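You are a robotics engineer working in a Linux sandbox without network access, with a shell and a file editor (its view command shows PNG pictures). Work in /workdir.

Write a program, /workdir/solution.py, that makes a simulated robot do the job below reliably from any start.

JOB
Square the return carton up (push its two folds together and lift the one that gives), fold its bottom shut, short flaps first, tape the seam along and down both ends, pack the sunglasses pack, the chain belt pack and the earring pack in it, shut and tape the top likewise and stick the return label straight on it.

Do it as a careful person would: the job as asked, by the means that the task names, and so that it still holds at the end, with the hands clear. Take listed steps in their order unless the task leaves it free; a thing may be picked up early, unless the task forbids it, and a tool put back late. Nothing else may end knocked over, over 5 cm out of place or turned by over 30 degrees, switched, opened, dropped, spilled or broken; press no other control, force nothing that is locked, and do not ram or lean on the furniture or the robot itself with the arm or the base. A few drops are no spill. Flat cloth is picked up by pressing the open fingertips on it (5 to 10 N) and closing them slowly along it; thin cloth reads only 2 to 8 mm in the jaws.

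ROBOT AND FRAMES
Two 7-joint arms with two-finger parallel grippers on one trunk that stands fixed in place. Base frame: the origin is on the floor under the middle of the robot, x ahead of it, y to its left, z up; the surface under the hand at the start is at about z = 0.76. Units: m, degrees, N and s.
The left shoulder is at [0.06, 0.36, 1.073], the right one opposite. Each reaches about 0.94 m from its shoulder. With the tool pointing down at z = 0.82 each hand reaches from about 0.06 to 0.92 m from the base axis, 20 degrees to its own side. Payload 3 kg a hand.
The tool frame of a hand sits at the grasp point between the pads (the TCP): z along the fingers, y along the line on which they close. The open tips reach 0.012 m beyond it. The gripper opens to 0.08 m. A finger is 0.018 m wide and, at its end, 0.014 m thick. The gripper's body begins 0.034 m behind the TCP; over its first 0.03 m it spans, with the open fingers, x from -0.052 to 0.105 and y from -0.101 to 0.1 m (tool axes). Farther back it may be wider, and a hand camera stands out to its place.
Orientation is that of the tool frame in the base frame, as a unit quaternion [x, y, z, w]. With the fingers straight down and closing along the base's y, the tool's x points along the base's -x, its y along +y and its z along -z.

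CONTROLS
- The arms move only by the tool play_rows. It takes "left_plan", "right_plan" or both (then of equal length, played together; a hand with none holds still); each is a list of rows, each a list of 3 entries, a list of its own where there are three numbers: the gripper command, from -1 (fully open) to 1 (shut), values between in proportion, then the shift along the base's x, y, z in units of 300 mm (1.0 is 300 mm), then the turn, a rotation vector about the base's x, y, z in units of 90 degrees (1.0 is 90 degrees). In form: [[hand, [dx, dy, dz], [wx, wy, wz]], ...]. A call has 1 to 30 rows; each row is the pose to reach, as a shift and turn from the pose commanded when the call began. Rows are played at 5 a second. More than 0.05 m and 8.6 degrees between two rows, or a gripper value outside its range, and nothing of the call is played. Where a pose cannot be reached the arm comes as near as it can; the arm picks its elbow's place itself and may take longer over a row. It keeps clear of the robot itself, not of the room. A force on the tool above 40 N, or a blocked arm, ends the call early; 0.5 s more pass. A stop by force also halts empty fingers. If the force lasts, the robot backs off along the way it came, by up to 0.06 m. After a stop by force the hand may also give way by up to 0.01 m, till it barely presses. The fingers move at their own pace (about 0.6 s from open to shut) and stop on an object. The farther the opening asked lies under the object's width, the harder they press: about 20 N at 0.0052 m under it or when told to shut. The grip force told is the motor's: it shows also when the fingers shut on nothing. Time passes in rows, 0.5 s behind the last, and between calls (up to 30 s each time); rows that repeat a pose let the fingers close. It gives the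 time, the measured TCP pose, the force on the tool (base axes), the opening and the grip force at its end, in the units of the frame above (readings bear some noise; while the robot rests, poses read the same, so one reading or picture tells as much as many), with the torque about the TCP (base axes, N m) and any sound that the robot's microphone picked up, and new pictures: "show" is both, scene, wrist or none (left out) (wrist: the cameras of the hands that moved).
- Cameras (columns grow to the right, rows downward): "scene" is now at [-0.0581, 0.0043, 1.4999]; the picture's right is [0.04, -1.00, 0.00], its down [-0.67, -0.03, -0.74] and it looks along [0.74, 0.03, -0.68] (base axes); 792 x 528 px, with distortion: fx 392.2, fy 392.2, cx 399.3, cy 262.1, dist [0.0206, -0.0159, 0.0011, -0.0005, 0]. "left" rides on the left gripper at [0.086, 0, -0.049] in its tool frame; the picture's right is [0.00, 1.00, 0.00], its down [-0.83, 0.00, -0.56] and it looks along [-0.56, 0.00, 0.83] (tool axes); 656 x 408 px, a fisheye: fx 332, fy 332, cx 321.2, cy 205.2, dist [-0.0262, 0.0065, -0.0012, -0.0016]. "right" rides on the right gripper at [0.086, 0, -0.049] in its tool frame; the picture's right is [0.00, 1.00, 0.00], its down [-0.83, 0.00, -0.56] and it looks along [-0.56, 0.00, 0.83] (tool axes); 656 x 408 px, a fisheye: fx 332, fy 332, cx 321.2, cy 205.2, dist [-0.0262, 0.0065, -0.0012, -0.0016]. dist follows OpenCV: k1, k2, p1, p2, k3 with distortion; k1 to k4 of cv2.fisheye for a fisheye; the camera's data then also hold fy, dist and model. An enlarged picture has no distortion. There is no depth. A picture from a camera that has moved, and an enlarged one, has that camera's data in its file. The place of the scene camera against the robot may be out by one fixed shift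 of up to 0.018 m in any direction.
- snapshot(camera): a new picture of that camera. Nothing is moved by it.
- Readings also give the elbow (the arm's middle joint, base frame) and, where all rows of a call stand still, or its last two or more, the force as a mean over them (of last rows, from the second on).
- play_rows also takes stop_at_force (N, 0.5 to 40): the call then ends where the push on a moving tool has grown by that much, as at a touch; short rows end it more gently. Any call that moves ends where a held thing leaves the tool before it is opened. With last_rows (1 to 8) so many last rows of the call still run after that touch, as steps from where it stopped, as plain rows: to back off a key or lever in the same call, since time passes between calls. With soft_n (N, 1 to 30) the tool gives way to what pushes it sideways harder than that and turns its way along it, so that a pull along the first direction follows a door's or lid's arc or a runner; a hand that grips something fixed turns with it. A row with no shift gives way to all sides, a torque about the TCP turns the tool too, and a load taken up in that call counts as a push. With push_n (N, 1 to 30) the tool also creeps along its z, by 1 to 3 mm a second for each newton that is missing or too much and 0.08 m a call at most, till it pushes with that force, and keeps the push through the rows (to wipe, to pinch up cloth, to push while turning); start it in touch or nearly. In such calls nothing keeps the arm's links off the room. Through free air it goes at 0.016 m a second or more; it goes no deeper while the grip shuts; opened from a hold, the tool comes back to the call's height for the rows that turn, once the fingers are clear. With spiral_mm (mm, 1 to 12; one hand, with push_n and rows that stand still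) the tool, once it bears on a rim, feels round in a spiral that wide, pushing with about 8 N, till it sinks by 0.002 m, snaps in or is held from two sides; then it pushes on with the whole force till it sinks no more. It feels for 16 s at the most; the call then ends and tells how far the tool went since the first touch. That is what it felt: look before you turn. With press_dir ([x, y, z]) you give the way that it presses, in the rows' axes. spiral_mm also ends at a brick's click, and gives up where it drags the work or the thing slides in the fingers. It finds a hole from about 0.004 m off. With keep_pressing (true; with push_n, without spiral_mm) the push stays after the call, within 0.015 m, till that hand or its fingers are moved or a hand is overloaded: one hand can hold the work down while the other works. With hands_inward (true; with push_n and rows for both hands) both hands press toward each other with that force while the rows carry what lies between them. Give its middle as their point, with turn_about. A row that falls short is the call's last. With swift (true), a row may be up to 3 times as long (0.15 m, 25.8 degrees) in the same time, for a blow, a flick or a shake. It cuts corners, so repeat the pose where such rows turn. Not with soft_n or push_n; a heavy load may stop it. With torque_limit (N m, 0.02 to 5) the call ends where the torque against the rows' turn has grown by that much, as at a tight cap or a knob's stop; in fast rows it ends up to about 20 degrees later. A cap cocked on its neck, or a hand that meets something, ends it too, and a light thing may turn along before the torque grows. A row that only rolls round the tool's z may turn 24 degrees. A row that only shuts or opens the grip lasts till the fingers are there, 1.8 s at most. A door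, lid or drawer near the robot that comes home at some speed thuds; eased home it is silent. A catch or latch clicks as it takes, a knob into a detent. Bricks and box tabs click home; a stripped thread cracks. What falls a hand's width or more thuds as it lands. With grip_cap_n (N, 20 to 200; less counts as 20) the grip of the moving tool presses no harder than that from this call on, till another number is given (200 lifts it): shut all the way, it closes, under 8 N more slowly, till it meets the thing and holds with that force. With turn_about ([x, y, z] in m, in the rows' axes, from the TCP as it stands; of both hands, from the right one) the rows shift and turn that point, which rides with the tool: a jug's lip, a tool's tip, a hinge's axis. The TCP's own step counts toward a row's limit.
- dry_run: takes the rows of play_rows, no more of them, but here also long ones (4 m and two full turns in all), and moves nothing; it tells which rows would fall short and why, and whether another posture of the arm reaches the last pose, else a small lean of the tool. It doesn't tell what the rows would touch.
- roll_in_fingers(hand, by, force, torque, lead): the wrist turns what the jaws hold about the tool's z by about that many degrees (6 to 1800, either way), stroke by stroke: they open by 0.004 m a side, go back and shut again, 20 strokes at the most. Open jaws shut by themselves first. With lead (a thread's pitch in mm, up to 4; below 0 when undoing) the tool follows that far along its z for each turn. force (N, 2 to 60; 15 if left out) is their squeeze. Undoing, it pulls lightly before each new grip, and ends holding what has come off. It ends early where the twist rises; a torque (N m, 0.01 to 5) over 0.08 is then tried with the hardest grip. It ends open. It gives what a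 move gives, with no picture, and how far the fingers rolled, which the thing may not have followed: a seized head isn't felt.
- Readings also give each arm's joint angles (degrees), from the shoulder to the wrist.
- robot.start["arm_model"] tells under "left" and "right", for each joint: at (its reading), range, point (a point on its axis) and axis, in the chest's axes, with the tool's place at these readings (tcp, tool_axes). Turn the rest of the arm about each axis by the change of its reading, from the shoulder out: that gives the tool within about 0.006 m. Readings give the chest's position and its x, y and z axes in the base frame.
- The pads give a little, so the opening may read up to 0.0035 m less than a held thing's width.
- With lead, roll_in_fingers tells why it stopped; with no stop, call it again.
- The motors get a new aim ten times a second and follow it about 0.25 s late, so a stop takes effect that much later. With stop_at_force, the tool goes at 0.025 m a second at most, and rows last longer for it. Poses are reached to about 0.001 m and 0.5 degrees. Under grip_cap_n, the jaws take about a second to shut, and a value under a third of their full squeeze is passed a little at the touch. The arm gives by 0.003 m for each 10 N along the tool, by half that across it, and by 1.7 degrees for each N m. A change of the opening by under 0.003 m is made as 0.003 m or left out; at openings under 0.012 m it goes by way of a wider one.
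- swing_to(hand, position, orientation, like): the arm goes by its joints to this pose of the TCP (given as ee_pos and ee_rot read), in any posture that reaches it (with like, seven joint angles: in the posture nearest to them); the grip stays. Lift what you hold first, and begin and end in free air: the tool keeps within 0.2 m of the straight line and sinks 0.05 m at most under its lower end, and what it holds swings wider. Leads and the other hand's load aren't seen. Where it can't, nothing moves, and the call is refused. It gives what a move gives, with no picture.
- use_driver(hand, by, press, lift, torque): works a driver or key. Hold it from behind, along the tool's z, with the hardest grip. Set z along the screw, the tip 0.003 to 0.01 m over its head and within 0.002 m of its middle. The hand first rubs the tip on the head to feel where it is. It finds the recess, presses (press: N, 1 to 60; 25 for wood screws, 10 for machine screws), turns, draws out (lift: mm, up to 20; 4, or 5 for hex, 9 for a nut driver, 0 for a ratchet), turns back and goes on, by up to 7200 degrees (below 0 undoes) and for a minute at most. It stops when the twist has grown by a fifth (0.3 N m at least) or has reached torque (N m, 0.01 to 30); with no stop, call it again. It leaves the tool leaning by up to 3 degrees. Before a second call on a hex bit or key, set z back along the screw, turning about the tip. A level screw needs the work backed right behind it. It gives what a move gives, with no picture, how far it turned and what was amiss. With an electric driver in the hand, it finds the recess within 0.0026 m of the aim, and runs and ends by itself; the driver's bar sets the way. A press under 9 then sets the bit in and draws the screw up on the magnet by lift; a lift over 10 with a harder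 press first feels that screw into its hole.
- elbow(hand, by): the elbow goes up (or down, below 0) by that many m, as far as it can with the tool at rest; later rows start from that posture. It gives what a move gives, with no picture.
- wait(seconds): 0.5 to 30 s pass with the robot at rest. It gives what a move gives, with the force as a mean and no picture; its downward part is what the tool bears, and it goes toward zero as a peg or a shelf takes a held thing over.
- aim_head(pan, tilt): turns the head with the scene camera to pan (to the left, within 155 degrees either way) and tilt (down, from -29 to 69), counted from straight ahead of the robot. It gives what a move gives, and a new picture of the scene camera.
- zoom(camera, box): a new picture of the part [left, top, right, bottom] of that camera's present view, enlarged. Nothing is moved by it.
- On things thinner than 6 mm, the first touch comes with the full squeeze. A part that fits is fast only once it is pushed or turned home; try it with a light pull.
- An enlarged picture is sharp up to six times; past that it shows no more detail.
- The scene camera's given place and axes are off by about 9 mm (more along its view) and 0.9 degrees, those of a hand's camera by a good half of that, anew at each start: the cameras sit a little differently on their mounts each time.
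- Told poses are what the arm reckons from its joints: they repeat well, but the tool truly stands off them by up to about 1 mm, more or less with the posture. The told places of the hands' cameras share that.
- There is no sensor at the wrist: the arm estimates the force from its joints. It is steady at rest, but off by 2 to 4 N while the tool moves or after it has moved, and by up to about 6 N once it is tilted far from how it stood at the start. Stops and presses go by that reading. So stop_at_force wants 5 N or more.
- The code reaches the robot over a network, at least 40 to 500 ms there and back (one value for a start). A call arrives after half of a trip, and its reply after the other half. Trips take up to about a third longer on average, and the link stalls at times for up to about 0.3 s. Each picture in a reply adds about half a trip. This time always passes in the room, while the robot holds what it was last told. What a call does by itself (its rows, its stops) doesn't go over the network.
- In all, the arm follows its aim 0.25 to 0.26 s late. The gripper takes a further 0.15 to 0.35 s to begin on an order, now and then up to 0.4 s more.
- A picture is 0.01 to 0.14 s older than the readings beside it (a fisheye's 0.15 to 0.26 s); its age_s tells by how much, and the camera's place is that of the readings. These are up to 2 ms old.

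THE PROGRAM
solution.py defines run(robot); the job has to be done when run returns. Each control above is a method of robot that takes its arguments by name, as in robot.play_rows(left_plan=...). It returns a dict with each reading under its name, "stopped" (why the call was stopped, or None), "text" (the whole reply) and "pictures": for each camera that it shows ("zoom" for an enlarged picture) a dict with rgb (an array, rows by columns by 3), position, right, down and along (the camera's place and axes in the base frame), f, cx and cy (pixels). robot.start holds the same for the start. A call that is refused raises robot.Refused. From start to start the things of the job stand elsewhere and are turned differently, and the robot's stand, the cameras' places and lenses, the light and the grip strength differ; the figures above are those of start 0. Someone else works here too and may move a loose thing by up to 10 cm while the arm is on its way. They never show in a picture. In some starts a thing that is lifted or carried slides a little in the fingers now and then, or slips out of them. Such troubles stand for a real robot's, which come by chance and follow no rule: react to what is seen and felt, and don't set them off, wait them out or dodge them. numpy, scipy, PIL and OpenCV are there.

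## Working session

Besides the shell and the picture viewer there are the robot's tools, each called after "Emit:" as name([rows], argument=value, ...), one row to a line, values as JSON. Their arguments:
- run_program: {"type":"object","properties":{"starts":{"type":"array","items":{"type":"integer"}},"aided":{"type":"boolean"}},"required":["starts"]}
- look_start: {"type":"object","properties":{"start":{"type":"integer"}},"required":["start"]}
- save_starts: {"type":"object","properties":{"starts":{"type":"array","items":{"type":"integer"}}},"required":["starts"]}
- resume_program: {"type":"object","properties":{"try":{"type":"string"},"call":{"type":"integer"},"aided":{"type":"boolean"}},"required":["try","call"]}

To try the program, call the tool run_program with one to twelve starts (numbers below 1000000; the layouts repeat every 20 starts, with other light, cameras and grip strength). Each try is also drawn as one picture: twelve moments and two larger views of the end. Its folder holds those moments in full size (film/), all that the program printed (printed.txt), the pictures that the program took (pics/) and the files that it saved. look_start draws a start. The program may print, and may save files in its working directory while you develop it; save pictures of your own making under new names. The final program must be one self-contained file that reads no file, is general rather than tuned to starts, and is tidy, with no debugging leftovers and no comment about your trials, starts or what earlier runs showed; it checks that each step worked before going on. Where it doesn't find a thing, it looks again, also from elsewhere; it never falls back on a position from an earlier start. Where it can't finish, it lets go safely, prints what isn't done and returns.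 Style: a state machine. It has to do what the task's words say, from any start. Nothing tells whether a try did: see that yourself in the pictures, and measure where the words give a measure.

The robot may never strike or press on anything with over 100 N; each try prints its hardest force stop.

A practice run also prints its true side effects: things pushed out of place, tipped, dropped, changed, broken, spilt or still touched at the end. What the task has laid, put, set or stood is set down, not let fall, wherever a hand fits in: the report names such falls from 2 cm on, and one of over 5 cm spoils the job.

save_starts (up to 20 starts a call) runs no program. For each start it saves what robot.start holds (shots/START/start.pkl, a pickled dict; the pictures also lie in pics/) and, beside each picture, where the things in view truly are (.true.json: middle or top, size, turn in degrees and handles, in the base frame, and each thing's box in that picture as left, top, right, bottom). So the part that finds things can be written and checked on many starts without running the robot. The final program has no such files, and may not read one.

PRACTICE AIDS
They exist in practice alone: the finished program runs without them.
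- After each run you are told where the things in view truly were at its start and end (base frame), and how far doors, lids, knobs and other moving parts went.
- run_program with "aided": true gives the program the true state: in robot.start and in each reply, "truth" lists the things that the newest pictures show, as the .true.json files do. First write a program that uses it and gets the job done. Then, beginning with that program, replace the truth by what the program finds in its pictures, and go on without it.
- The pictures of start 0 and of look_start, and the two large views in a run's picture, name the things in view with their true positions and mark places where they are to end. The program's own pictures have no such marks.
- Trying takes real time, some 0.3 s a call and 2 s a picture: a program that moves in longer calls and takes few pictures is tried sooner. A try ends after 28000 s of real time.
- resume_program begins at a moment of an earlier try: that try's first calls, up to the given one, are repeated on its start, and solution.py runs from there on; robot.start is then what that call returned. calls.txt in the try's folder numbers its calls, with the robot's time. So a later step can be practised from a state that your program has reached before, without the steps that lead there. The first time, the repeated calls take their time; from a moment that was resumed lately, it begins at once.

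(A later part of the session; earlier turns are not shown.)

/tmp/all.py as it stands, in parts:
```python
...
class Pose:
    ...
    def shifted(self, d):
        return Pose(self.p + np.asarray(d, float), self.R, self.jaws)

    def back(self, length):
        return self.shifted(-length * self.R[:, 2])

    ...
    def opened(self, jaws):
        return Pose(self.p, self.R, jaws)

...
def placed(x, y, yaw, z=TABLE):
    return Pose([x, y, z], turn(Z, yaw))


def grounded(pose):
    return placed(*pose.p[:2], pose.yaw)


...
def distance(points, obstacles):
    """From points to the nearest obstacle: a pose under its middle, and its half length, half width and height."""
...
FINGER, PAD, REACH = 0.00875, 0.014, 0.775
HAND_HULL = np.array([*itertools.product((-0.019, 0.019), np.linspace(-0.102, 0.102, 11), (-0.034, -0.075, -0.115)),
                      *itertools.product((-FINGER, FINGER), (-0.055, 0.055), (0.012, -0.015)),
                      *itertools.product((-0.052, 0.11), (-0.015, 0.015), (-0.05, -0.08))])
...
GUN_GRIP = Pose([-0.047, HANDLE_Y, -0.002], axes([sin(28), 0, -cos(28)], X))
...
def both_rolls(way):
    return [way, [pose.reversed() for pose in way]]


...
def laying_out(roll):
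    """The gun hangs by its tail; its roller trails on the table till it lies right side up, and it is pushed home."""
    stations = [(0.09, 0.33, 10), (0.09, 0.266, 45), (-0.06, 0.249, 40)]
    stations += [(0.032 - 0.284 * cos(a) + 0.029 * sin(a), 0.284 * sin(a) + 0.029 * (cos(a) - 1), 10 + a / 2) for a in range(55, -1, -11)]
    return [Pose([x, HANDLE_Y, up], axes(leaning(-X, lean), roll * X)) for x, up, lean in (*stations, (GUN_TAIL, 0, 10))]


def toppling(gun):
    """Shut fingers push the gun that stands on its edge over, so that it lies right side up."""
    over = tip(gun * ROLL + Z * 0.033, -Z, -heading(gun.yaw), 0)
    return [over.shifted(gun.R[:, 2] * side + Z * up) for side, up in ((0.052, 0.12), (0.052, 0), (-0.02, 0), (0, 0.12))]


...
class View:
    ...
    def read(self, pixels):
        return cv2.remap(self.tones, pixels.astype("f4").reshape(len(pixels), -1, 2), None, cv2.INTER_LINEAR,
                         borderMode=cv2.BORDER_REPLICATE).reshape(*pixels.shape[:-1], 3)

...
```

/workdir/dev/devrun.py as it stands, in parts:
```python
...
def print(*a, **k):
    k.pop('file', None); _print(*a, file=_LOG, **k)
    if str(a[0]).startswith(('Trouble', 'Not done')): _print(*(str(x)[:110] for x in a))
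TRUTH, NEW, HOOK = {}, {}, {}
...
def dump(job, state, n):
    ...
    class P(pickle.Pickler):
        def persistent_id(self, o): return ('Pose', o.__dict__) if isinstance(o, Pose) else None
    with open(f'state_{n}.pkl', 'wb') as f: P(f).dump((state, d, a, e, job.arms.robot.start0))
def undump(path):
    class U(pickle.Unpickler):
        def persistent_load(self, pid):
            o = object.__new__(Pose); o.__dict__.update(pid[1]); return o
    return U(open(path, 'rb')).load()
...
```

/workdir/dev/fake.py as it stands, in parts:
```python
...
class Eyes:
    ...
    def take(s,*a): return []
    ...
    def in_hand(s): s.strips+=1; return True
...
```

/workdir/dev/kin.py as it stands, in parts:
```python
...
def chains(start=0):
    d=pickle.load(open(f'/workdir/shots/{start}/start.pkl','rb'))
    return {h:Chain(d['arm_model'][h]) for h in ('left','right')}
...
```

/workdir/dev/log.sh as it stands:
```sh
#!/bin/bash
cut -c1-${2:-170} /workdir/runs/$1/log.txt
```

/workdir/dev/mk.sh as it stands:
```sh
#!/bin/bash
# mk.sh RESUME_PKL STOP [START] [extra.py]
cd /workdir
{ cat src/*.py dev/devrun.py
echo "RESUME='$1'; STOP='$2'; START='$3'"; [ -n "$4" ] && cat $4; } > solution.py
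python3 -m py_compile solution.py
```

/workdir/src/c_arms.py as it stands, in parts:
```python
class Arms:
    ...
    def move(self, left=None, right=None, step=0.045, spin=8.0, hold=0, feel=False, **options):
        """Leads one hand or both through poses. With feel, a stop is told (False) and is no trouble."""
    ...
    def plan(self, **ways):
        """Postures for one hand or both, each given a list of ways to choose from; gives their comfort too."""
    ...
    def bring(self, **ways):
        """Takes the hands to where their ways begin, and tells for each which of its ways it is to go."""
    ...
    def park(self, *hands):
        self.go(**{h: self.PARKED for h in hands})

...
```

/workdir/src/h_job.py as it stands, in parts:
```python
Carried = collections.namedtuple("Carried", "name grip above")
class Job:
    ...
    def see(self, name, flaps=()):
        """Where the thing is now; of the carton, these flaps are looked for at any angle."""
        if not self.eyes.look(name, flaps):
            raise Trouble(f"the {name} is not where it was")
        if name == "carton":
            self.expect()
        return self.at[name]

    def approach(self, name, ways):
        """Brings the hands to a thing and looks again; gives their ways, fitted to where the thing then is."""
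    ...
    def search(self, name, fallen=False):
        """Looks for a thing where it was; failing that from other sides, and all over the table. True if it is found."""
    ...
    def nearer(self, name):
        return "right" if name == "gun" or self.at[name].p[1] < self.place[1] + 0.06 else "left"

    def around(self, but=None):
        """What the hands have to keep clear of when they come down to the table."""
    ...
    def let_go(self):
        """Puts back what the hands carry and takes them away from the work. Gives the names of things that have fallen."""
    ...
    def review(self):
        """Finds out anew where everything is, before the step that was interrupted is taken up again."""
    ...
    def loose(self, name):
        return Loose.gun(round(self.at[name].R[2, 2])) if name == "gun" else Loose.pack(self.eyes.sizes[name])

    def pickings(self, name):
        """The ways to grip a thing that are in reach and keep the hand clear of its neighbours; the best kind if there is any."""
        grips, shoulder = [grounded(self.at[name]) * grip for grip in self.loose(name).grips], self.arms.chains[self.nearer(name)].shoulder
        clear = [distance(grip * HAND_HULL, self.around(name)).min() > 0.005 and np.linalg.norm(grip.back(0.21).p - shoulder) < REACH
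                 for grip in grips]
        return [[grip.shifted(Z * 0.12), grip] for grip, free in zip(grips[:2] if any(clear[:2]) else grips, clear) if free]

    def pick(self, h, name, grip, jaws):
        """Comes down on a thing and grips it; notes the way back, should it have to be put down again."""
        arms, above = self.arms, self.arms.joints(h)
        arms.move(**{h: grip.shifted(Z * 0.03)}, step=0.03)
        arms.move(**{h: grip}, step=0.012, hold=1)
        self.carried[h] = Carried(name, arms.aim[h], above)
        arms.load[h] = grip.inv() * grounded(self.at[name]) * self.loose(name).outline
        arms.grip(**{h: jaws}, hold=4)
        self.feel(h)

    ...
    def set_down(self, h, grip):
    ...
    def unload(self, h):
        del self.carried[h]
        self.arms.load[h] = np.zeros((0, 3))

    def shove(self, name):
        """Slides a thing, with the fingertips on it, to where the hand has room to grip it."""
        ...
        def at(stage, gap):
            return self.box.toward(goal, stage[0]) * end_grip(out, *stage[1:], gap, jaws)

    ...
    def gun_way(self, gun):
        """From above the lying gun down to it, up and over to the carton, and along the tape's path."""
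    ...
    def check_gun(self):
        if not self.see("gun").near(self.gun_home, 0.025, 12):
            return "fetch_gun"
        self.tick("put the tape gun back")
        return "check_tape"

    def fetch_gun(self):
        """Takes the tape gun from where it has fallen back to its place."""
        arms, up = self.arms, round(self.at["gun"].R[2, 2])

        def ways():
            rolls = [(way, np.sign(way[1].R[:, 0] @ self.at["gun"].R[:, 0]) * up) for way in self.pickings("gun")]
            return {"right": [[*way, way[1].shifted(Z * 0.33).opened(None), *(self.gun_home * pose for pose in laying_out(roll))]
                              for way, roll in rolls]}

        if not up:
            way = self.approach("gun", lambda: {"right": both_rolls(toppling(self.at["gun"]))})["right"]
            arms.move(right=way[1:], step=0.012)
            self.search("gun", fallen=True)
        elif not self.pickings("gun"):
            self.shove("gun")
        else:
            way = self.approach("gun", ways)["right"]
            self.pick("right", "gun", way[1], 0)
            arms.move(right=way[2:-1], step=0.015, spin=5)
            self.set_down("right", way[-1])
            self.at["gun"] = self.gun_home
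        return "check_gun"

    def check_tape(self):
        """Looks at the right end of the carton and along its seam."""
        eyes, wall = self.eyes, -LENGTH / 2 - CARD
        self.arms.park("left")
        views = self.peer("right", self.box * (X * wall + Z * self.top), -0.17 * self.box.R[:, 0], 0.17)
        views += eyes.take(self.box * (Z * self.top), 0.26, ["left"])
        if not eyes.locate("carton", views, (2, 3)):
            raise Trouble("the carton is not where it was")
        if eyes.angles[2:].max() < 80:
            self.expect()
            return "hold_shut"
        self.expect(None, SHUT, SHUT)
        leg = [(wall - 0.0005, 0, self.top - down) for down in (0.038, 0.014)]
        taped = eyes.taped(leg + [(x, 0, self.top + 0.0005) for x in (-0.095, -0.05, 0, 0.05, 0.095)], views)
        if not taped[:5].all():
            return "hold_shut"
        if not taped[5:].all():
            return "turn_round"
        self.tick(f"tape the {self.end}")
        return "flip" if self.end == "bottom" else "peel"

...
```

```bash
cd /workdir; for r in 058_start25:124,128 058_start0:121,126 058_start0:164,168 058_start21:119,124; do echo $r; awk -v a=${r#*:} 'BEGIN{split(a,x,",")} $1>=x[1] && $1<=x[2]' runs/${r%:*}/joints.txt | sed 's/| l .*| r/ r/' | cut -c1-170; done; grep -n "left the tool" runs/0[345]*/log.txt | cut -c1-140 | head -20
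```

```text
058_start25:124,128
124 play_rows 265.6  r [ 0.565 -0.529  0.816] F[-1.4, 1.1, 1.4] o49.8/0 q[16.8, 27.2, -30.5, 131.8, 101.0, 20.7, 68.7] 
125 play_rows 267.1  r [ 0.564 -0.529  0.788] F[-2.7, -0.5, 4.6] o49.8/0 q[15.6, 31.8, -29.3, 129.7, 106.3, 22.1, 64.5] 
126 play_rows 269.4  r [ 0.564 -0.529  0.788] F[-1.8, 1.4, 5.2] o22.0/22 q[15.6, 32.0, -29.3, 129.6, 106.0, 22.0, 64.8] 
127 play_rows 271.4  r [ 0.565 -0.529  0.868] F[-1.1, 1.8, 1.6] o0.0/17 q[18.2, 18.3, -32.0, 135.7, 86.5, 17.5, 80.6] 
058_start0:121,126
121 play_rows 263.4  r [ 0.722 -0.531  0.817] F[-1.1, 1.0, 2.2] o50.0/0 q[30.4, 55.4, -51.4, 104.5, 94.4, 43.7, 90.0] 
122 play_rows 265.0  r [ 0.722 -0.532  0.788] F[-2.0, 2.2, 4.1] o50.0/0 q[28.4, 58.1, -48.9, 102.6, 96.6, 42.6, 88.5] 
123 play_rows 267.3  r [ 0.721 -0.532  0.788] F[0.3, -0.1, 4.8] o22.1/20 q[28.4, 58.1, -48.8, 102.7, 96.5, 42.5, 88.5] 
124 play_rows 272.1  r [ 0.745 -0.498  0.99 ] F[0.3, 1.4, -3.4] o22.1/20 q[41.8, 36.8, -60.9, 112.9, 113.2, 41.0, 19.9] 
125 play_rows 276.4  r [ 0.779 -0.448  1.033] F[1.5, 2.6, -4.8] o22.1/20 q[30.1, 43.9, -60.9, 104.1, 118.8, 86.0, -62.0] 
058_start0:164,168
164 play_rows 353.8  r [ 0.724 -0.531  0.817] F[-3.2, -0.3, 1.2] o50.0/0 q[25.1, 51.1, -44.3, 103.8, 88.8, 38.1, 90.7] 
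165 play_rows 355.3  r [ 0.724 -0.531  0.788] F[-2.0, 0.2, 4.1] o50.0/0 q[24.1, 54.6, -42.9, 102.0, 91.7, 37.8, 89.1] 
166 play_rows 357.7  r [ 0.725 -0.531  0.788] F[-2.9, -0.1, 4.6] o22.1/19 q[23.9, 54.6, -42.8, 101.9, 91.9, 37.8, 89.0] 
167 play_rows 359.8  r [ 0.725 -0.53   0.874] F[1.2, 0.8, 0.0] o0.0/15 q[29.2, 45.7, -49.6, 106.5, 82.7, 40.3, 95.4] 
058_start21:119,124
119 play_rows 288.2  r [ 0.608 -0.553  0.816] F[0.6, -1.3, 1.1] o50.5/0 q[-7.2, 28.6, -9.6, 124.0, 81.3, 18.6, 72.8] 
120 play_rows 290.0  r [ 0.608 -0.555  0.788] F[1.3, -1.2, 5.1] o50.5/0 q[-8.5, 32.7, -8.1, 121.7, 86.4, 17.8, 67.5] 
121 play_rows 292.3  r [ 0.608 -0.554  0.788] F[0.3, -0.5, 5.0] o22.0/36 q[-8.4, 32.7, -8.1, 121.7, 86.4, 17.6, 67.8] 
122 play_rows 296.8  r [ 0.656 -0.511  0.989] F[-0.2, -0.9, -3.7] o22.0/36 q[-6.4, 9.5, -7.6, 126.7, 107.3, 22.7, 0.7] 
123 play_rows 301.4  r [ 0.726 -0.445  1.033] F[1.8, -2.3, -2.0] o22.0/36 q[-10.2, 19.3, -9.9, 114.0, 97.7, 63.9, -72.4] 
runs/044_start0/log.txt:71:<run_path>.Trouble: stopped in row 2 (left hand): the held thing left the tool; the commanded pose is now the mea
runs/044_start13/log.txt:68:<run_path>.Trouble: stopped in row 6 (right hand): the held thing left the tool; the commanded pose is now the m
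runs/044_start4/log.txt:39:   ! 112 swing_to stopped (right hand): the held thing left the tool; the commanded pose is now the measured one
runs/044_start4/log.txt:49:<run_path>.Trouble: stopped (right hand): the held thing left the tool; the commanded pose is now the measured on
runs/046_start0/log.txt:16:<run_path>.Trouble: stopped in row 7 (right hand): the held thing left the tool; the commanded pose is now the me
runs/047_start0/log.txt:81:<run_path>.Trouble: stopped in row 1 (right hand): the held thing left the tool; the commanded pose is now the me
runs/048_start4/log.txt:22:LOST 276.9 stopped in row 12 (left hand): the held thing left the tool; the commanded pose is now the measured on
runs/058_start0/log.txt:45:   ! stopped 167 play_rows stopped in row 5 (right hand): the held thing left the tool; the commanded pose is now
runs/058_start0/log.txt:47:Trouble in run_gun: stopped in row 5 (right hand): the held thing left the tool; the commanded pose is now the me
runs/058_start25/log.txt:34:   ! stopped 127 play_rows stopped in row 5 (right hand): the held thing left the tool; the commanded pose is no
runs/058_start25/log.txt:36:Trouble in run_gun: stopped in row 5 (right hand): the held thing left the tool; the commanded pose is now the m
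```

View /workdir/runs/058_start25/film.png

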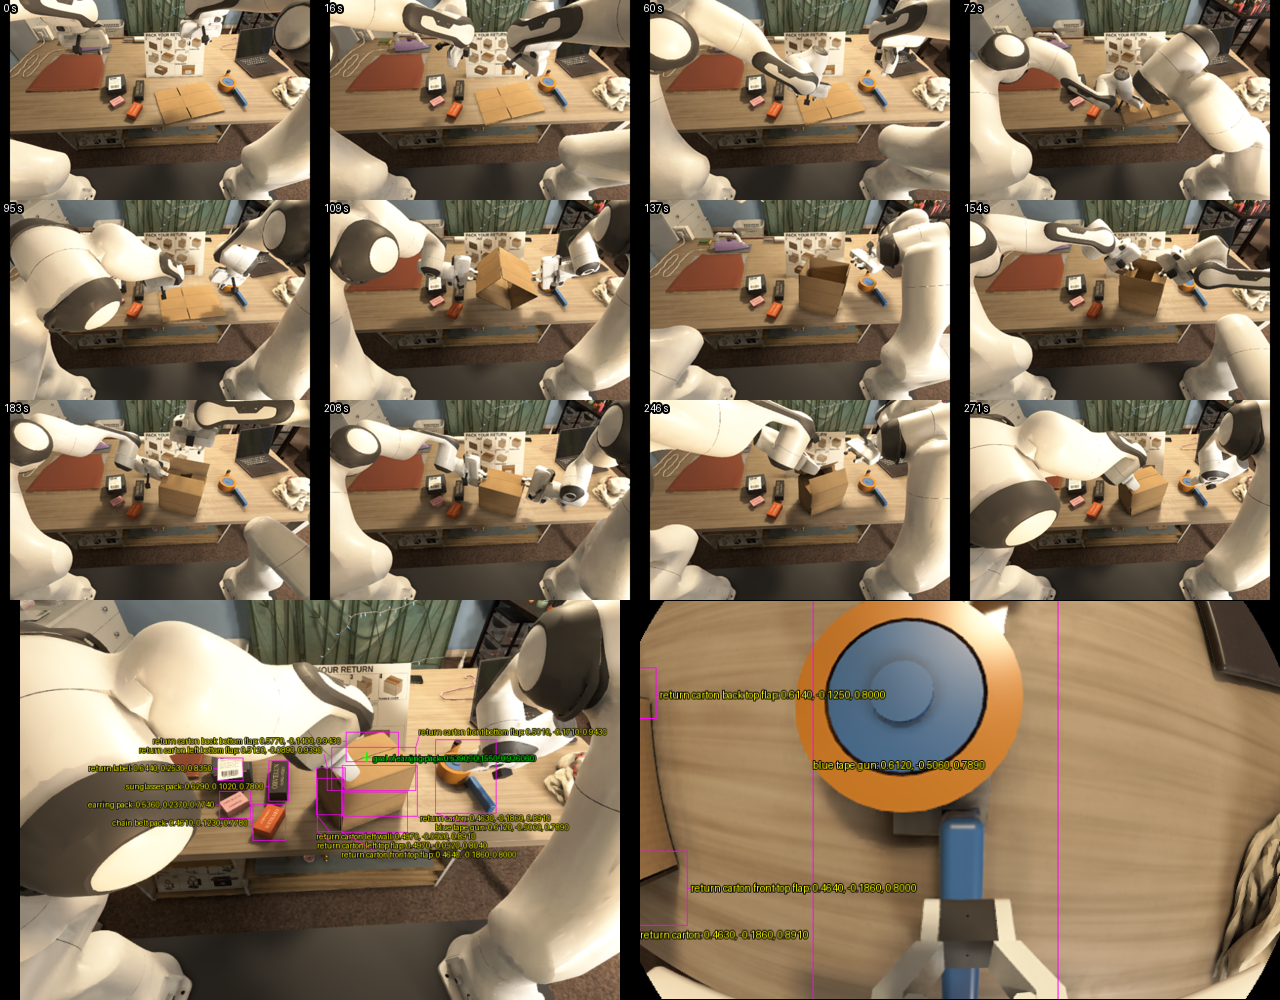

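```bash
cd /workdir; grep -h "^  gun t=" runs/053_start*/log.txt runs/050_start0/log.txt | cut -c1-120 | head -8; python3 - <<'EOF'
def sub(f,a,b):
    s=open(f).read(); assert s.count(a)==1,(f,a,s.count(a)); open(f,'w').write(s.replace(a,b))
sub('src/h_job.py','self.top + 0.0005) for x','self.top + 0.003) for x')
sub('dev/devrun.py',"return ('Pose', o.__dict__) if isinstance(o, Pose) else None","return ('Pose', o.__dict__) if isinstance(o, Pose) else ('Carried', tuple(o)) if isinstance(o, Carried) else None")
sub('dev/devrun.py',"            o = object.__new__(Pose)","            if pid[0] == 'Carried': return Carried(*pid[1])\n            o = object.__new__(Pose)")
EOF
cat > /tmp/ex.py <<'EOF'
def lifts(job):
    A = job.arms; home = job.at['gun']
    for k in range(14):
        grip = job.approach("gun", lambda: {"right": [job.gun_way(job.at["gun"])[:3]]})["right"][1]
        job.pick("right", "gun", grip, 0)
        try:
            A.move(right=job.gun_way(job.at["gun"])[2], step=0.02, spin=5)
            print('HELD', k, job.eyes.in_hand(), A.last['right_gripper_force'], A.last['right_ft_torque'])
            job.set_down("right", home * GUN_GRIP); job.at['gun'] = home
        except Trouble as e:
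            print('LOST', k, e); job.unload('right'); A.move(right=A.aim['right'].shifted(Z * 0.04).opened(0.05))
HOOK['run_gun'] = lifts
EOF
dev/mk.sh /workdir/runs/058_start25/state_116.pkl "" "" /tmp/ex.py
```

```text
  gun t=215.3 | l F[1.9 2.0 9.1] o27.5 | r F[-1.0 1.2 2.8] o22.1
  gun t=347.7 | l F[0.2 1.4 8.6] o27.9 | r F[1.2 -0.3 2.9] o22.1
  gun t=759.5 | l F[-0.5 2.9 10.1] o27.2 | r F[0.8 -0.9 4.0] o22.1
  gun t=899.7 | l F[-0.5 2.4 8.7] o27.9 | r F[-1.1 0.6 5.1] o21.8
  gun t=175.1 | l F[1.2 -1.0 11.0] o27.3 | r F[1.2 0.6 5.3] o21.9
  gun t=285.5 | l F[1.0 1.1 10.1] o28.1 | r F[-1.1 1.2 3.7] o21.9
  gun t=663.2 | l F[0.8 0.7 10.7] o27.0 | r F[0.6 1.1 4.5] o21.9
  gun t=788.6 | l F[-1.1 2.8 10.3] o27.8 | r F[-0.6 0.3 6.7] o21.9
```

Emit:
resume_program(try="058_start25", call=116, aided=true)

```text
start 25: the program ran to its end; ended at 511 s after 211 calls; force stops 0; side effects: return carton back bottom is still touched; return carton front bottom is still touched; picture: runs/059_start25/film.png
truly, at the start (base frame, m): return carton middle [0.513, -0.127, 0.762], turned -77.0 degrees; sunglasses pack middle [0.629, 0.102, 0.78], turned -91.0 degrees; return carton inside top [0.469, -0.137, 0.843], turned -77.0 degrees; chain belt pack middle [0.461, 0.123, 0.778], turned 66.0 degrees; earring pack middle [0.536, 0.237, 0.774], turned -143.0 degrees; return label middle [0.644, 0.253, 0.835], turned -82.0 degrees; label feeder middle [0.67, 0.257, 0.797], turned -82.0 degrees; return carton back top flap middle [0.637, -0.263, 0.771], turned to 0.0 degrees (shut 90.0, open 0.0); leaflet middle [0.87, -0.15, 0.893], turned -90.0 degrees; return carton back wall middle [0.547, -0.283, 0.771], turned to 178.0 degrees (shut 90.0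, open 0.0); return carton front top flap middle [0.602, -0.107, 0.762], turned to 0.0 degrees (shut 90.0, open 0.0); return carton left top flap middle [0.591, -0.079, 0.768], turned to 0.0 degrees (shut 90.0, open 0.0); return carton left wall middle [0.506, -0.098, 0.768], turned to 2.0 degrees (shut 90.0, open 0.0); return carton back bottom flap middle [0.458, -0.303, 0.771], turned to 0.0 degrees (shut 90.0, open 0.0); blue tape gun middle [0.611, -0.505, 0.789], turned 7.0 degrees; return carton front bottom flap middle [0.423, -0.147, 0.762], turned to 0.0 degrees (shut 90.0, open 0.0)
truly, at the end (base frame, m): return carton middle [0.463, -0.186, 0.891], turned -68.0 degrees; sunglasses pack middle [0.629, 0.102, 0.78], turned -91.0 degrees; return carton inside top [0.539, -0.155, 0.936], turned -68.0 degrees; chain belt pack middle [0.461, 0.123, 0.778], turned 66.0 degrees; earring pack middle [0.536, 0.237, 0.774], turned -143.0 degrees; return label middle [0.644, 0.253, 0.835], turned -82.0 degrees; return carton left bottom flap middle [0.513, -0.09, 0.938], turned to 89.6 degrees (shut 90.0, open 0.0); return carton left wall middle [0.497, -0.052, 0.891], turned to 89.7 degrees (shut 90.0, open 0.0); return carton back bottom flap middle [0.578, -0.14, 0.943], turned to 88.5 degrees (shut 90.0, open 0.0); return carton front bottom flap middle [0.501, -0.171, 0.943], turned to 88.5 degrees (shut 90.0, open 0.0); return carton back wall middle [0.615, -0.125, 0.891], turned to 90.3 degrees (shut 90.0, open 0.0); blue tape gun middle [0.613, -0.504, 0.789], turned 7.0 degrees; return carton right bottom flap middle [0.566, -0.221, 0.938], turned to 89.6 degrees (shut 90.0, open 0.0); return carton left top flap middle [0.497, -0.052, 0.804], turned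 to 0.0 degrees (shut 90.0, open 0.0); return carton back top flap middle [0.615, -0.125, 0.8], turned to 1.0 degrees (shut 90.0, open 0.0); return carton front top flap middle [0.464, -0.186, 0.8], turned to 0.7 degrees (shut 90.0, open 0.0)
truly, parts that move: return carton back top flap turns from 90 (shut) to 0 (open) degrees: 0 at the start, -0.6 to 1.5 on the way, 1 at the end; return carton back wall turns from 90 (shut) to 0 (open) degrees: 178 at the start, 86 to 178 on the way, 90.3 at the end; return carton front top flap turns from 90 (shut) to 0 (open) degrees: 0 at the start, 0 to 1.5 on the way, 0.7 at the end; return carton left top flap turns from 90 (shut) to 0 (open) degrees: 0 at the start, 0 to 0 on the way, 0 at the end; return carton left wall turns from 90 (shut) to 0 (open) degrees: 2 at the start, 2 to 94 on the way, 89.7 at the end; return carton back bottom flap turns from 90 (shut) to 0 (open) degrees: 0 at the start, -1.3 to 90.3 on the way, 88.5 at the end; return carton front bottom flap turns from 90 (shut) to 0 (open) degrees: 0 at the start, -0.7 to 90.3 on the way, 88.5 at the end; return carton left bottom flap turns from 90 (shut) to 0 (open) degrees: 0 at the start, 0 to 90.6 on the way, 89.6 at the end
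```

```bash
cd /workdir; dev/log.sh 059_start25 130 | grep -v "in_hand" | head -50; sed -n 1,14p runs/059_start25/joints.txt | sed 's/| l .*| r/ r/' | grep -v "zoom\|snap" | cut -c1-110
```

```text
== run_gun call 116 t=254.9 rt=330
    122 locate gun 0.54 [ 0.609 -0.505] 7 off [-1. -1.] -0 err [-1.7 -0. ] 0.1
   ! stopped 126 play_rows stopped in row 6 (right hand): the held thing left the tool; the commanded pose is now the measured one
LOST 0 stopped in row 6 (right hand): the held thing left the tool; the commanded pose is now the measured one
    132 locate gun 0.52 [ 0.588 -0.516] 30 off [-21. -11.] 23 err [-0.8 -0.6] -0.3
    137 locate gun 0.61 [ 0.589 -0.516] 30 off [ 0. -0.] 0 err [-0.3 -0.6] -0.2
HELD 1 True 22.2 [-0.41, 0.29, -0.09]
    152 locate gun 0.54 [ 0.612 -0.505] 7 off [ 2. -1.] -0 err [-0.9 -1. ] -0.1
HELD 2 True 22.3 [-0.11, 0.36, 0.04]
    167 locate gun 0.54 [ 0.612 -0.505] 7 off [ 2. -0.] -0 err [-0.8 -0.6] 0.0
HELD 3 True 22.0 [-0.31, 0.34, -0.12]
    182 locate gun 0.55 [ 0.612 -0.505] 7 off [ 1. -1.] -0 err [-1.1 -0.7] -0.0
HELD 4 True 22.0 [-0.29, 0.4, 0.0]
    197 locate gun 0.55 [ 0.612 -0.504] 7 off [2. 0.] 0 err [-0.8 -0.8] 0.4
HELD 5 True 22.0 [-0.38, 0.38, -0.1]
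    212 locate gun 0.55 [ 0.611 -0.504] 8 off [ 1. -0.] 0 err [-1.7 -0.2] 0.6
HELD 6 True 22.0 [-0.16, 0.3, -0.17]
    227 locate gun 0.54 [ 0.612 -0.505] 7 off [ 2. -1.] 0 err [-0.9 -0.8] 0.2
HELD 7 True 22.0 [-0.32, 0.06, -0.17]
    242 locate gun 0.54 [ 0.611 -0.504] 7 off [ 1. -0.] 0 err [-1.5 -0.2] 0.4
HELD 8 True 21.8 [-0.29, 0.3, -0.11]
    257 locate gun 0.55 [ 0.612 -0.504] 7 off [1. 0.] 0 err [-1.3 -0.1] 0.3
HELD 9 True 22.3 [-0.28, 0.33, -0.03]
    272 locate gun 0.54 [ 0.612 -0.504] 7 off [ 2. -0.] -0 err [-0.7 -0.5] 0.0
HELD 10 True 22.1 [-0.24, 0.28, -0.11]
    287 locate gun 0.55 [ 0.613 -0.505] 7 off [ 2. -1.] 0 err [-1.5 -1. ] 0.4
HELD 11 True 21.9 [-0.23, 0.07, -0.14]
    302 locate gun 0.54 [ 0.612 -0.505] 7 off [ 1. -1.] -0 err [-1.  -0.1] -0.1
HELD 12 True 22.1 [-0.35, 0.43, -0.12]
    317 locate gun 0.54 [ 0.611 -0.505] 7 off [ 0. -0.] 0 err [-1.  -0.6] 0.4
HELD 13 True 21.7 [-0.29, 0.31, -0.08]
== END ['tape the bottom', 'pack the sunglasses', 'pack the chain belt', 'pack the earring', 'fold the top shut', 'tape the top', 
117 swing_to 257.1  r [ 0.558 -0.306  1.144] F[-0.2, -0.4, 1.6] o69.8/0 q[23.4, 16.3, -43.9, 105.4, 62.6, 120.
118 swing_to 259.8  r [ 0.567 -0.527  0.907] F[0.9, -1.2, -0.2] o69.8/0 q[60.6, 40.0, -78.8, 137.3, 93.6, 44.3
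119 play_rows 261.0  r [ 0.566 -0.527  0.907] F[0.5, 0.0, 0.3] o49.8/0 q[60.7, 40.0, -78.8, 137.5, 94.5, 43.7,
123 play_rows 264.1  r [ 0.565 -0.528  0.816] F[-0.3, 0.6, 0.8] o49.8/0 q[49.4, 49.0, -64.2, 134.2, 110.5, 45.
124 play_rows 265.6  r [ 0.563 -0.529  0.788] F[-2.0, 0.9, 4.8] o49.8/0 q[46.3, 52.0, -60.3, 132.5, 114.2, 45.
125 play_rows 267.9  r [ 0.564 -0.529  0.788] F[-2.3, 1.7, 5.6] o22.0/22 q[46.0, 51.9, -60.2, 132.4, 113.6, 45
126 play_rows 270.1  r [ 0.564 -0.529  0.895] F[-0.4, 1.8, 0.0] o0.0/17 q[58.6, 39.9, -76.3, 137.3, 95.9, 43.1
127 play_rows 271.5  r [ 0.564 -0.529  0.935] F[-1.0, 2.0, 0.8] o50.0/0 q[65.0, 36.4, -84.1, 138.3, 88.3, 42.7
128 swing_to 273.4  r [ 0.564 -0.528  0.907] F[-0.4, 0.4, 0.1] o50.0/0 q[60.8, 40.1, -79.1, 137.7, 94.4, 44.1,
129 play_rows 274.2  r [ 0.565 -0.527  0.907] F[-0.6, -0.2, 0.2] o50.0/0 q[60.9, 40.2, -79.1, 137.5, 93.5, 44.
133 swing_to 277.2  r [ 0.556 -0.554  0.907] F[0.6, 1.3, 0.9] o50.0/0 q[49.6, 35.4, -77.0, 134.2, 84.2, 54.8, 
134 play_rows 278.1  r [ 0.557 -0.554  0.907] F[-0.3, 0.5, 0.8] o50.0/0 q[49.3, 35.8, -76.7, 133.8, 83.8, 55.0
138 play_rows 281.3  r [ 0.556 -0.554  0.816] F[1.5, 0.6, -0.3] o50.0/0 q[37.6, 44.6, -61.9, 131.1, 97.1, 54.5
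139 play_rows 282.9  r [ 0.556 -0.555  0.788] F[-1.6, -0.3, 5.7] o50.0/0 q[34.5, 47.8, -57.9, 129.5, 100.5, 54
```

```bash
cd /workdir; python3 - <<'EOF'
def sub(f,a,b):
    s=open(f).read(); assert s.count(a)==1,(f,a,s.count(a)); open(f,'w').write(s.replace(a,b))
J='src/h_job.py'
s=open(J).read(); a=s.index('    def fetch_gun(self):'); b=s.index('    def check_tape(self):')
s=s[:a]+'''    def fetch_gun(self):
        """Takes the tape gun back from where it has fallen: by the usual grip if that can be had, else hanging by its tail."""
        arms, up = self.arms, round(self.at["gun"].R[2, 2])

        def level(gun):
            return [(gun * GUN_GRIP).shifted(Z * 0.12).opened(0.05), gun * GUN_GRIP]

        def hanging():
            rolls = [(way, np.sign(way[1].R[:, 0] @ self.at["gun"].R[:, 0]) * up) for way in self.pickings("gun")]
            return [[*way, way[1].shifted(Z * 0.33).opened(None), *(self.gun_home * pose for pose in laying_out(roll))]
                    for way, roll in rolls]

        if not up:
            way = self.approach("gun", lambda: {"right": both_rolls(toppling(self.at["gun"]))})["right"]
            arms.move(right=way[1:], step=0.012)
            self.search("gun", fallen=True)
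            return "check_gun"
        if up > 0 and self.graspable("gun", self.at["gun"] * GUN_GRIP) and arms.plan(right=[level(self.at["gun"])])[0] > 3:
            self.pick("right", "gun", self.approach("gun", lambda: {"right": [level(self.at["gun"])]})["right"][1], 0)
            arms.move(right=arms.aim["right"].shifted(Z * 0.12), step=0.02)
            way = arms.bring(right=[[pose.opened(None) for pose in level(self.gun_home)]])["right"]
        elif arms.plan(right=hanging())[0] > 0:
            way = self.approach("gun", lambda: {"right": hanging()})["right"]
            self.pick("right", "gun", way[1], 0)
            arms.move(right=way[2:-1], step=0.015, spin=5)
        else:
            self.shove("gun")
            return "check_gun"
        self.set_down("right", way[-1])
        self.at["gun"] = self.gun_home
        return "check_gun"

'''+s[b:]
a=s.index('    def pickings(self, name):'); b=s.index('    def pick(self')
s=s[:a]+'''    def graspable(self, name, grip):
        """Whether a grip is in reach and keeps the hand clear of the thing's neighbours."""
        stretch = np.linalg.norm(grip.back(0.21).p - self.arms.chains[self.nearer(name)].shoulder)
        return stretch < REACH and distance(grip * HAND_HULL, self.around(name)).min() > 0.005

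    def pickings(self, name):
        """The ways to grip a thing; those of the best kind if there are any."""
        grips = [grounded(self.at[name]) * grip for grip in self.loose(name).grips]
        kinds = [[[grip.shifted(Z * 0.12), grip] for grip in kind if self.graspable(name, grip)] for kind in (grips[:2], grips[2:])]
        return kinds[0] or kinds[1]

'''+s[b:]
open(J,'w').write(s)
EOF
cat > /tmp/ex.py <<'EOF'
def film(tag, h='right'):
    import PIL.Image
    v = JOB.eyes.take(JOB.gun_home.p + Z * 0.1, 0.3, [])[0]; PIL.Image.fromarray(v.picture['rgb']).save(f'see_{JOB.arms.robot.n:03d}_{tag}.png')
    g = NEW.get('blue tape gun'); print('  ', tag, g and (g['centre'], g['yaw'], g['tilt']), JOB.arms.last['right_opening'], JOB.arms.last['right_ft_force'])
def settle(job):
    for k in range(5):
        if job.check_gun() != 'fetch_gun': break
        job.fetch_gun(); film('fetched')
def trial(job):
    A = job.arms; job.let_go(); home = job.gun_home
    for k in range(2):
        try:
            grip = job.approach("gun", lambda: {"right": [job.gun_way(job.at["gun"])[:3]]})["right"][1]
            job.pick("right", "gun", grip, 0); A.move(right=job.gun_way(job.at["gun"])[2], step=0.02, spin=5)
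            job.set_down("right", home * GUN_GRIP); job.at['gun'] = home; break
        except Trouble as e:
            print('LOST', e); job.interrupted = 'run_gun'; job.review(); settle(job)
    job.see('gun')
    there = home * placed(0.0, 0.03, -30, 0)
    ways = [[*w, w[1].shifted(Z * 0.33).opened(None), *(there * p for p in laying_out(-np.sign(w[1].R[:, 0] @ home.R[:, 0])))] for w in job.pickings('gun')]
    print('ease', A.plan(right=ways)[0], len(ways)); way = A.bring(right=ways)['right']
    job.pick('right', 'gun', way[1], 0)
    for k, pose in enumerate(way[2:-1]):
        A.move(right=pose, step=0.015, spin=5)
        if k < 5 or k % 2: film(f'hang{k}')
    job.set_down('right', way[-1]); film('laid'); A.park('right')
    job.search('gun', True); settle(job)
HOOK['run_gun'] = trial
EOF
dev/mk.sh /workdir/runs/058_start25/state_116.pkl "" "" /tmp/ex.py
```

```text
(no output)
```

Emit:
resume_program(try="058_start25", call=116, aided=true)

```text
start 25: the program ran to its end; ended at 461 s after 145 calls; force stops 0; side effects: none; picture: runs/060_start25/film.png
truly, at the start (base frame, m): return carton middle [0.513, -0.127, 0.762], turned -77.0 degrees; sunglasses pack middle [0.629, 0.102, 0.78], turned -91.0 degrees; return carton inside top [0.469, -0.137, 0.843], turned -77.0 degrees; chain belt pack middle [0.461, 0.123, 0.778], turned 66.0 degrees; earring pack middle [0.536, 0.237, 0.774], turned -143.0 degrees; return label middle [0.644, 0.253, 0.835], turned -82.0 degrees; label feeder middle [0.67, 0.257, 0.797], turned -82.0 degrees; return carton back top flap middle [0.637, -0.263, 0.771], turned to 0.0 degrees (shut 90.0, open 0.0); leaflet middle [0.87, -0.15, 0.893], turned -90.0 degrees; return carton back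 wall middle [0.547, -0.283, 0.771], turned to 178.0 degrees (shut 90.0, open 0.0); return carton front top flap middle [0.602, -0.107, 0.762], turned to 0.0 degrees (shut 90.0, open 0.0); return carton left top flap middle [0.591, -0.079, 0.768], turned to 0.0 degrees (shut 90.0, open 0.0); return carton left wall middle [0.506, -0.098, 0.768], turned to 2.0 degrees (shut 90.0, open 0.0); return carton back bottom flap middle [0.458, -0.303, 0.771], turned to 0.0 degrees (shut 90.0, open 0.0); blue tape gun middle [0.611, -0.505, 0.789], turned 7.0 degrees; return carton front bottom flap middle [0.423, -0.147, 0.762], turned to 0.0 degrees (shut 90.0, open 0.0)
truly, at the end (base frame, m): return carton middle [0.457, -0.169, 0.891], turned -66.0 degrees; sunglasses pack middle [0.629, 0.102, 0.78], turned -91.0 degrees; return carton inside top [0.532, -0.136, 0.936], turned -66.0 degrees; chain belt pack middle [0.461, 0.123, 0.778], turned 66.0 degrees; earring pack middle [0.536, 0.237, 0.774], turned -143.0 degrees; return label middle [0.644, 0.253, 0.835], turned -82.0 degrees; blue tape gun middle [0.516, -0.487, 0.787], turned -25.0 degrees; return carton right wall middle [0.578, -0.238, 0.891], turned to 89.8 degrees (shut 90.0, open 0.0); return carton right top flap middle [0.578, -0.238, 0.804], turned to 0.0 degrees (shut 90.0, open 0.0); return carton right bottom flap middle [0.561, -0.201, 0.94], turned to 87.2 degrees (shut 90.0, open 0.0); return carton front bottom flap middle [0.486, -0.157, 0.968], turned to 49.8 degrees (shut 90.0, open 0.0); return carton front top flap middle [0.458, -0.169, 0.8], turned to 1.3 degrees (shut 90.0, open 0.0); return carton back bottom flap middle [0.579, -0.116, 0.968], turned to 49.9 degrees (shut 90.0,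 open 0.0); dragon t-shirt middle [0.554, -0.904, 0.801], its own corners (two of the hem, then the upper outer ends) [[0.419, -0.86, 0.762], [0.555, -0.886, 0.761], [0.469, -0.98, 0.763], [0.485, -0.826, 0.761]], the middle of its top edge [0.694, -0.913, 0.769], 13% lying open; return carton back wall middle [0.607, -0.103, 0.891], turned to 90.2 degrees (shut 90.0, open 0.0); return carton back top flap middle [0.607, -0.103, 0.8], turned to 0.5 degrees (shut 90.0, open 0.0)
truly, parts that move: return carton back top flap turns from 90 (shut) to 0 (open) degrees: 0 at the start, 0 to 1 on the way, 0.5 at the end; return carton back wall turns from 90 (shut) to 0 (open) degrees: 178 at the start, 90.1 to 178 on the way, 90.2 at the end; return carton front top flap turns from 90 (shut) to 0 (open) degrees: 0 at the start, 0 to 1.3 on the way, 1.3 at the end; return carton left top flap turns from 90 (shut) to 0 (open) degrees: 0 at the start, 0 to 0 on the way, -0 at the end; return carton left wall turns from 90 (shut) to 0 (open) degrees: 2 at the start, 2 to 89.9 on the way, 89.8 at the end; return carton back bottom flap turns from 90 (shut) to 0 (open) degrees: 0 at the start, 0 to 90.3 on the way, 49.9 at the end; return carton front bottom flap turns from 90 (shut) to 0 (open) degrees: 0 at the start, 0 to 90.3 on the way, 49.8 at the end; return carton left bottom flap turns from 90 (shut) to 0 (open) degrees: 90 at the start, 87.2 to 90 on the way, 87.2 at the end
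```

```bash
cd /workdir; dev/log.sh 060_start25 170; cat dev/mont.py; ls runs/060_start25/see_*
```

```text
== run_gun call 116 t=254.9 rt=7
    129 locate gun 0.55 [ 0.61  -0.505] 7 off [-1. -1.] -0 err [-1.5 -0.2] 0.1
    140 locate gun 0.54 [ 0.611 -0.504] 7 off [1. 0.] -0 err [-1.5 -1. ] 0.0
ease 4.765467655969275 2
   hang0 ([0.519, -0.516, 0.984], 6.0, 72) 0.022 [-0.6, 0.0, -3.0]
   hang1 ([0.64, -0.526, 0.984], 157.0, 72) 0.022 [0.8, 0.7, -4.5]
   hang2 ([0.714, -0.557, 0.92], -22.0, 105) 0.022 [0.0, 2.1, -4.4]
   hang3 ([0.589, -0.504, 0.909], -22.0, 111) 0.022 [1.1, 1.8, 1.7]
   hang4 ([0.572, -0.497, 0.896], -22.0, 125) 0.022 [1.1, -0.4, 0.3]
   hang5 ([0.549, -0.487, 0.882], -23.0, 135) 0.022 [-1.0, 1.1, 0.1]
   hang7 ([0.513, -0.472, 0.84], -23.0, 157) 0.022 [-1.4, -0.2, -1.0]
   hang9 ([0.495, -0.465, 0.789], -23.0, 179) 0.022 [1.4, 0.6, 1.1]
   laid ([0.604, -0.509, 0.787], -23.0, 176) 0.05 [0.1, 1.9, -0.4]
    181 anywhere gun 0.28 [ 0.601 -0.509  0.789] -41  cpu 18
    181 anywhere gun 0.44 [ 0.606 -0.504  0.786] -24  cpu 16
    181 anywhere gun 0.22 [ 0.6  -0.48  0.81] -23  cpu 16
    181 anywhere gun 0.24 [ 0.917 -0.691  0.805] 90  cpu 16
    181 recover 1 0.24 [ 0.917 -0.691 90.083] cpu 66
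    181 locate gun 0.44 [ 0.606 -0.504] -24 off [ 0. -0.] -0 
== check_gun call 181 t=360.9 rt=252
    184 locate gun 0.44 [ 0.607 -0.494] -25 off [ 1. 10.] -1 
== fetch_gun call 184 t=360.9 rt=300
    189 locate gun 0.35 [ 0.609 -0.491] -26 off [1. 3.] -1 err [ 1.6 -3. ] -0.3 tilt 175
    196 locate gun 0.34 [ 0.518 -0.49 ] -25 off [-0.  1.] 1 err [ 1.2 -2.2] -0.5 tilt 176
   fetched ([0.517, -0.488, 0.787], -25.0, 176) 0.044 [-0.9, 0.2, -0.8]
== check_gun call 197 t=406.4 rt=331
    200 locate gun 0.34 [ 0.518 -0.49 ] -25 off [-0.  0.] 0 err [ 1.2 -2.2] -0.4 tilt 176
== fetch_gun call 200 t=406.4 rt=335
    205 locate gun 0.36 [ 0.519 -0.49 ] -25 off [ 1. -0.] 0 err [ 1.9 -2.3] -0.2 tilt 176
    212 locate gun 0.35 [ 0.519 -0.49 ] -25 off [ 0. -0.] -0 err [ 2.  -2.4] -0.2 tilt 176
   fetched ([0.517, -0.488, 0.787], -25.0, 176) 0.053 [0.3, -0.6, -0.4]
== check_gun call 213 t=420.2 rt=359
    216 locate gun 0.35 [ 0.519 -0.49 ] -25 off [ 0. -0.] -0 err [ 2.1 -2.5] -0.2 tilt 176
== fetch_gun call 216 t=420.2 rt=363
    221 locate gun 0.35 [ 0.519 -0.49 ] -25 off [-0.  0.] -0 err [ 2.  -2.4] -0.3 tilt 176
    228 locate gun 0.34 [ 0.519 -0.49 ] -25 off [-0.  0.] 0 err [ 1.9 -2. ] -0.1 tilt 176
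   fetched ([0.516, -0.488, 0.787], -25.0, 176) 0.053 [0.0, -0.4, -2.2]
== check_gun call 229 t=433.2 rt=386
    232 locate gun 0.35 [ 0.519 -0.49 ] -25 off [-0. -0.] -0 err [ 2.8 -2.4] -0.2 tilt 176
== fetch_gun call 232 t=433.2 rt=390
    237 locate gun 0.36 [ 0.519 -0.491] -25 off [-0. -0.] -0 err [ 2.8 -2.5] -0.2 tilt 176
    244 locate gun 0.35 [ 0.519 -0.49 ] -25 off [-0.  1.] 0 err [ 2.6 -2. ] -0.1 tilt 176
   fetched ([0.516, -0.488, 0.787], -25.0, 176) 0.053 [0.5, -1.1, 0.2]
== check_gun call 245 t=446.4 rt=412
    248 locate gun 0.35 [ 0.519 -0.49 ] -25 off [-0. -0.] -0 err [ 2.6 -2.3] -0.2 tilt 176
== fetch_gun call 248 t=446.4 rt=416
    253 locate gun 0.36 [ 0.519 -0.49 ] -25 off [ 0. -0.] -0 err [ 2.6 -2.4] -0.2 tilt 176
    260 locate gun 0.35 [ 0.519 -0.49 ] -25 off [0. 0.] 0 err [ 2.8 -3.1] -0.1 tilt 176
   fetched ([0.516, -0.487, 0.787], -25.0, 176) 0.053 [0.3, -0.8, -0.6]
== END ['tape the bottom', 'pack the sunglasses', 'pack the chain belt', 'pack the earring', 'fold the top shut', 'tape the top', 'stick the label on'] call 261 t=459.6 r
import sys
from PIL import Image, ImageDraw
def mont(files,out,cols=2,w=792):
    ims=[]
    for f in files:
        im=Image.open(f).convert('RGB'); s=w/im.width
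        im=im.resize((w,int(im.height*s)),Image.LANCZOS)
        d=ImageDraw.Draw(im); t=f.split('/')[-1][:-4]; d.rectangle([0,0,7*len(t),12],fill=(0,0,0)); d.text((1,0),t,fill=(255,255,0)); ims.append(im)
    h=max(i.height for i in ims); rows=(len(ims)+cols-1)//cols
    W=Image.new('RGB',(w*cols,h*rows))
    for i,im in enumerate(ims): W.paste(im,((i%cols)*w,(i//cols)*h))
    W.save(out)
if __name__=='__main__':
    mont(sys.argv[4:],sys.argv[1],int(sys.argv[2]),int(sys.argv[3]))
runs/060_start25/see_147_hang0.png
runs/060_start25/see_150_hang1.png
runs/060_start25/see_152_hang2.png
runs/060_start25/see_154_hang3.png
runs/060_start25/see_156_hang4.png
runs/060_start25/see_158_hang5.png
runs/060_start25/see_161_hang7.png
runs/060_start25/see_164_hang9.png
runs/060_start25/see_169_laid.png
runs/060_start25/see_197_fetched.png
runs/060_start25/see_213_fetched.png
runs/060_start25/see_229_fetched.png
runs/060_start25/see_245_fetched.png
runs/060_start25/see_261_fetched.png
```

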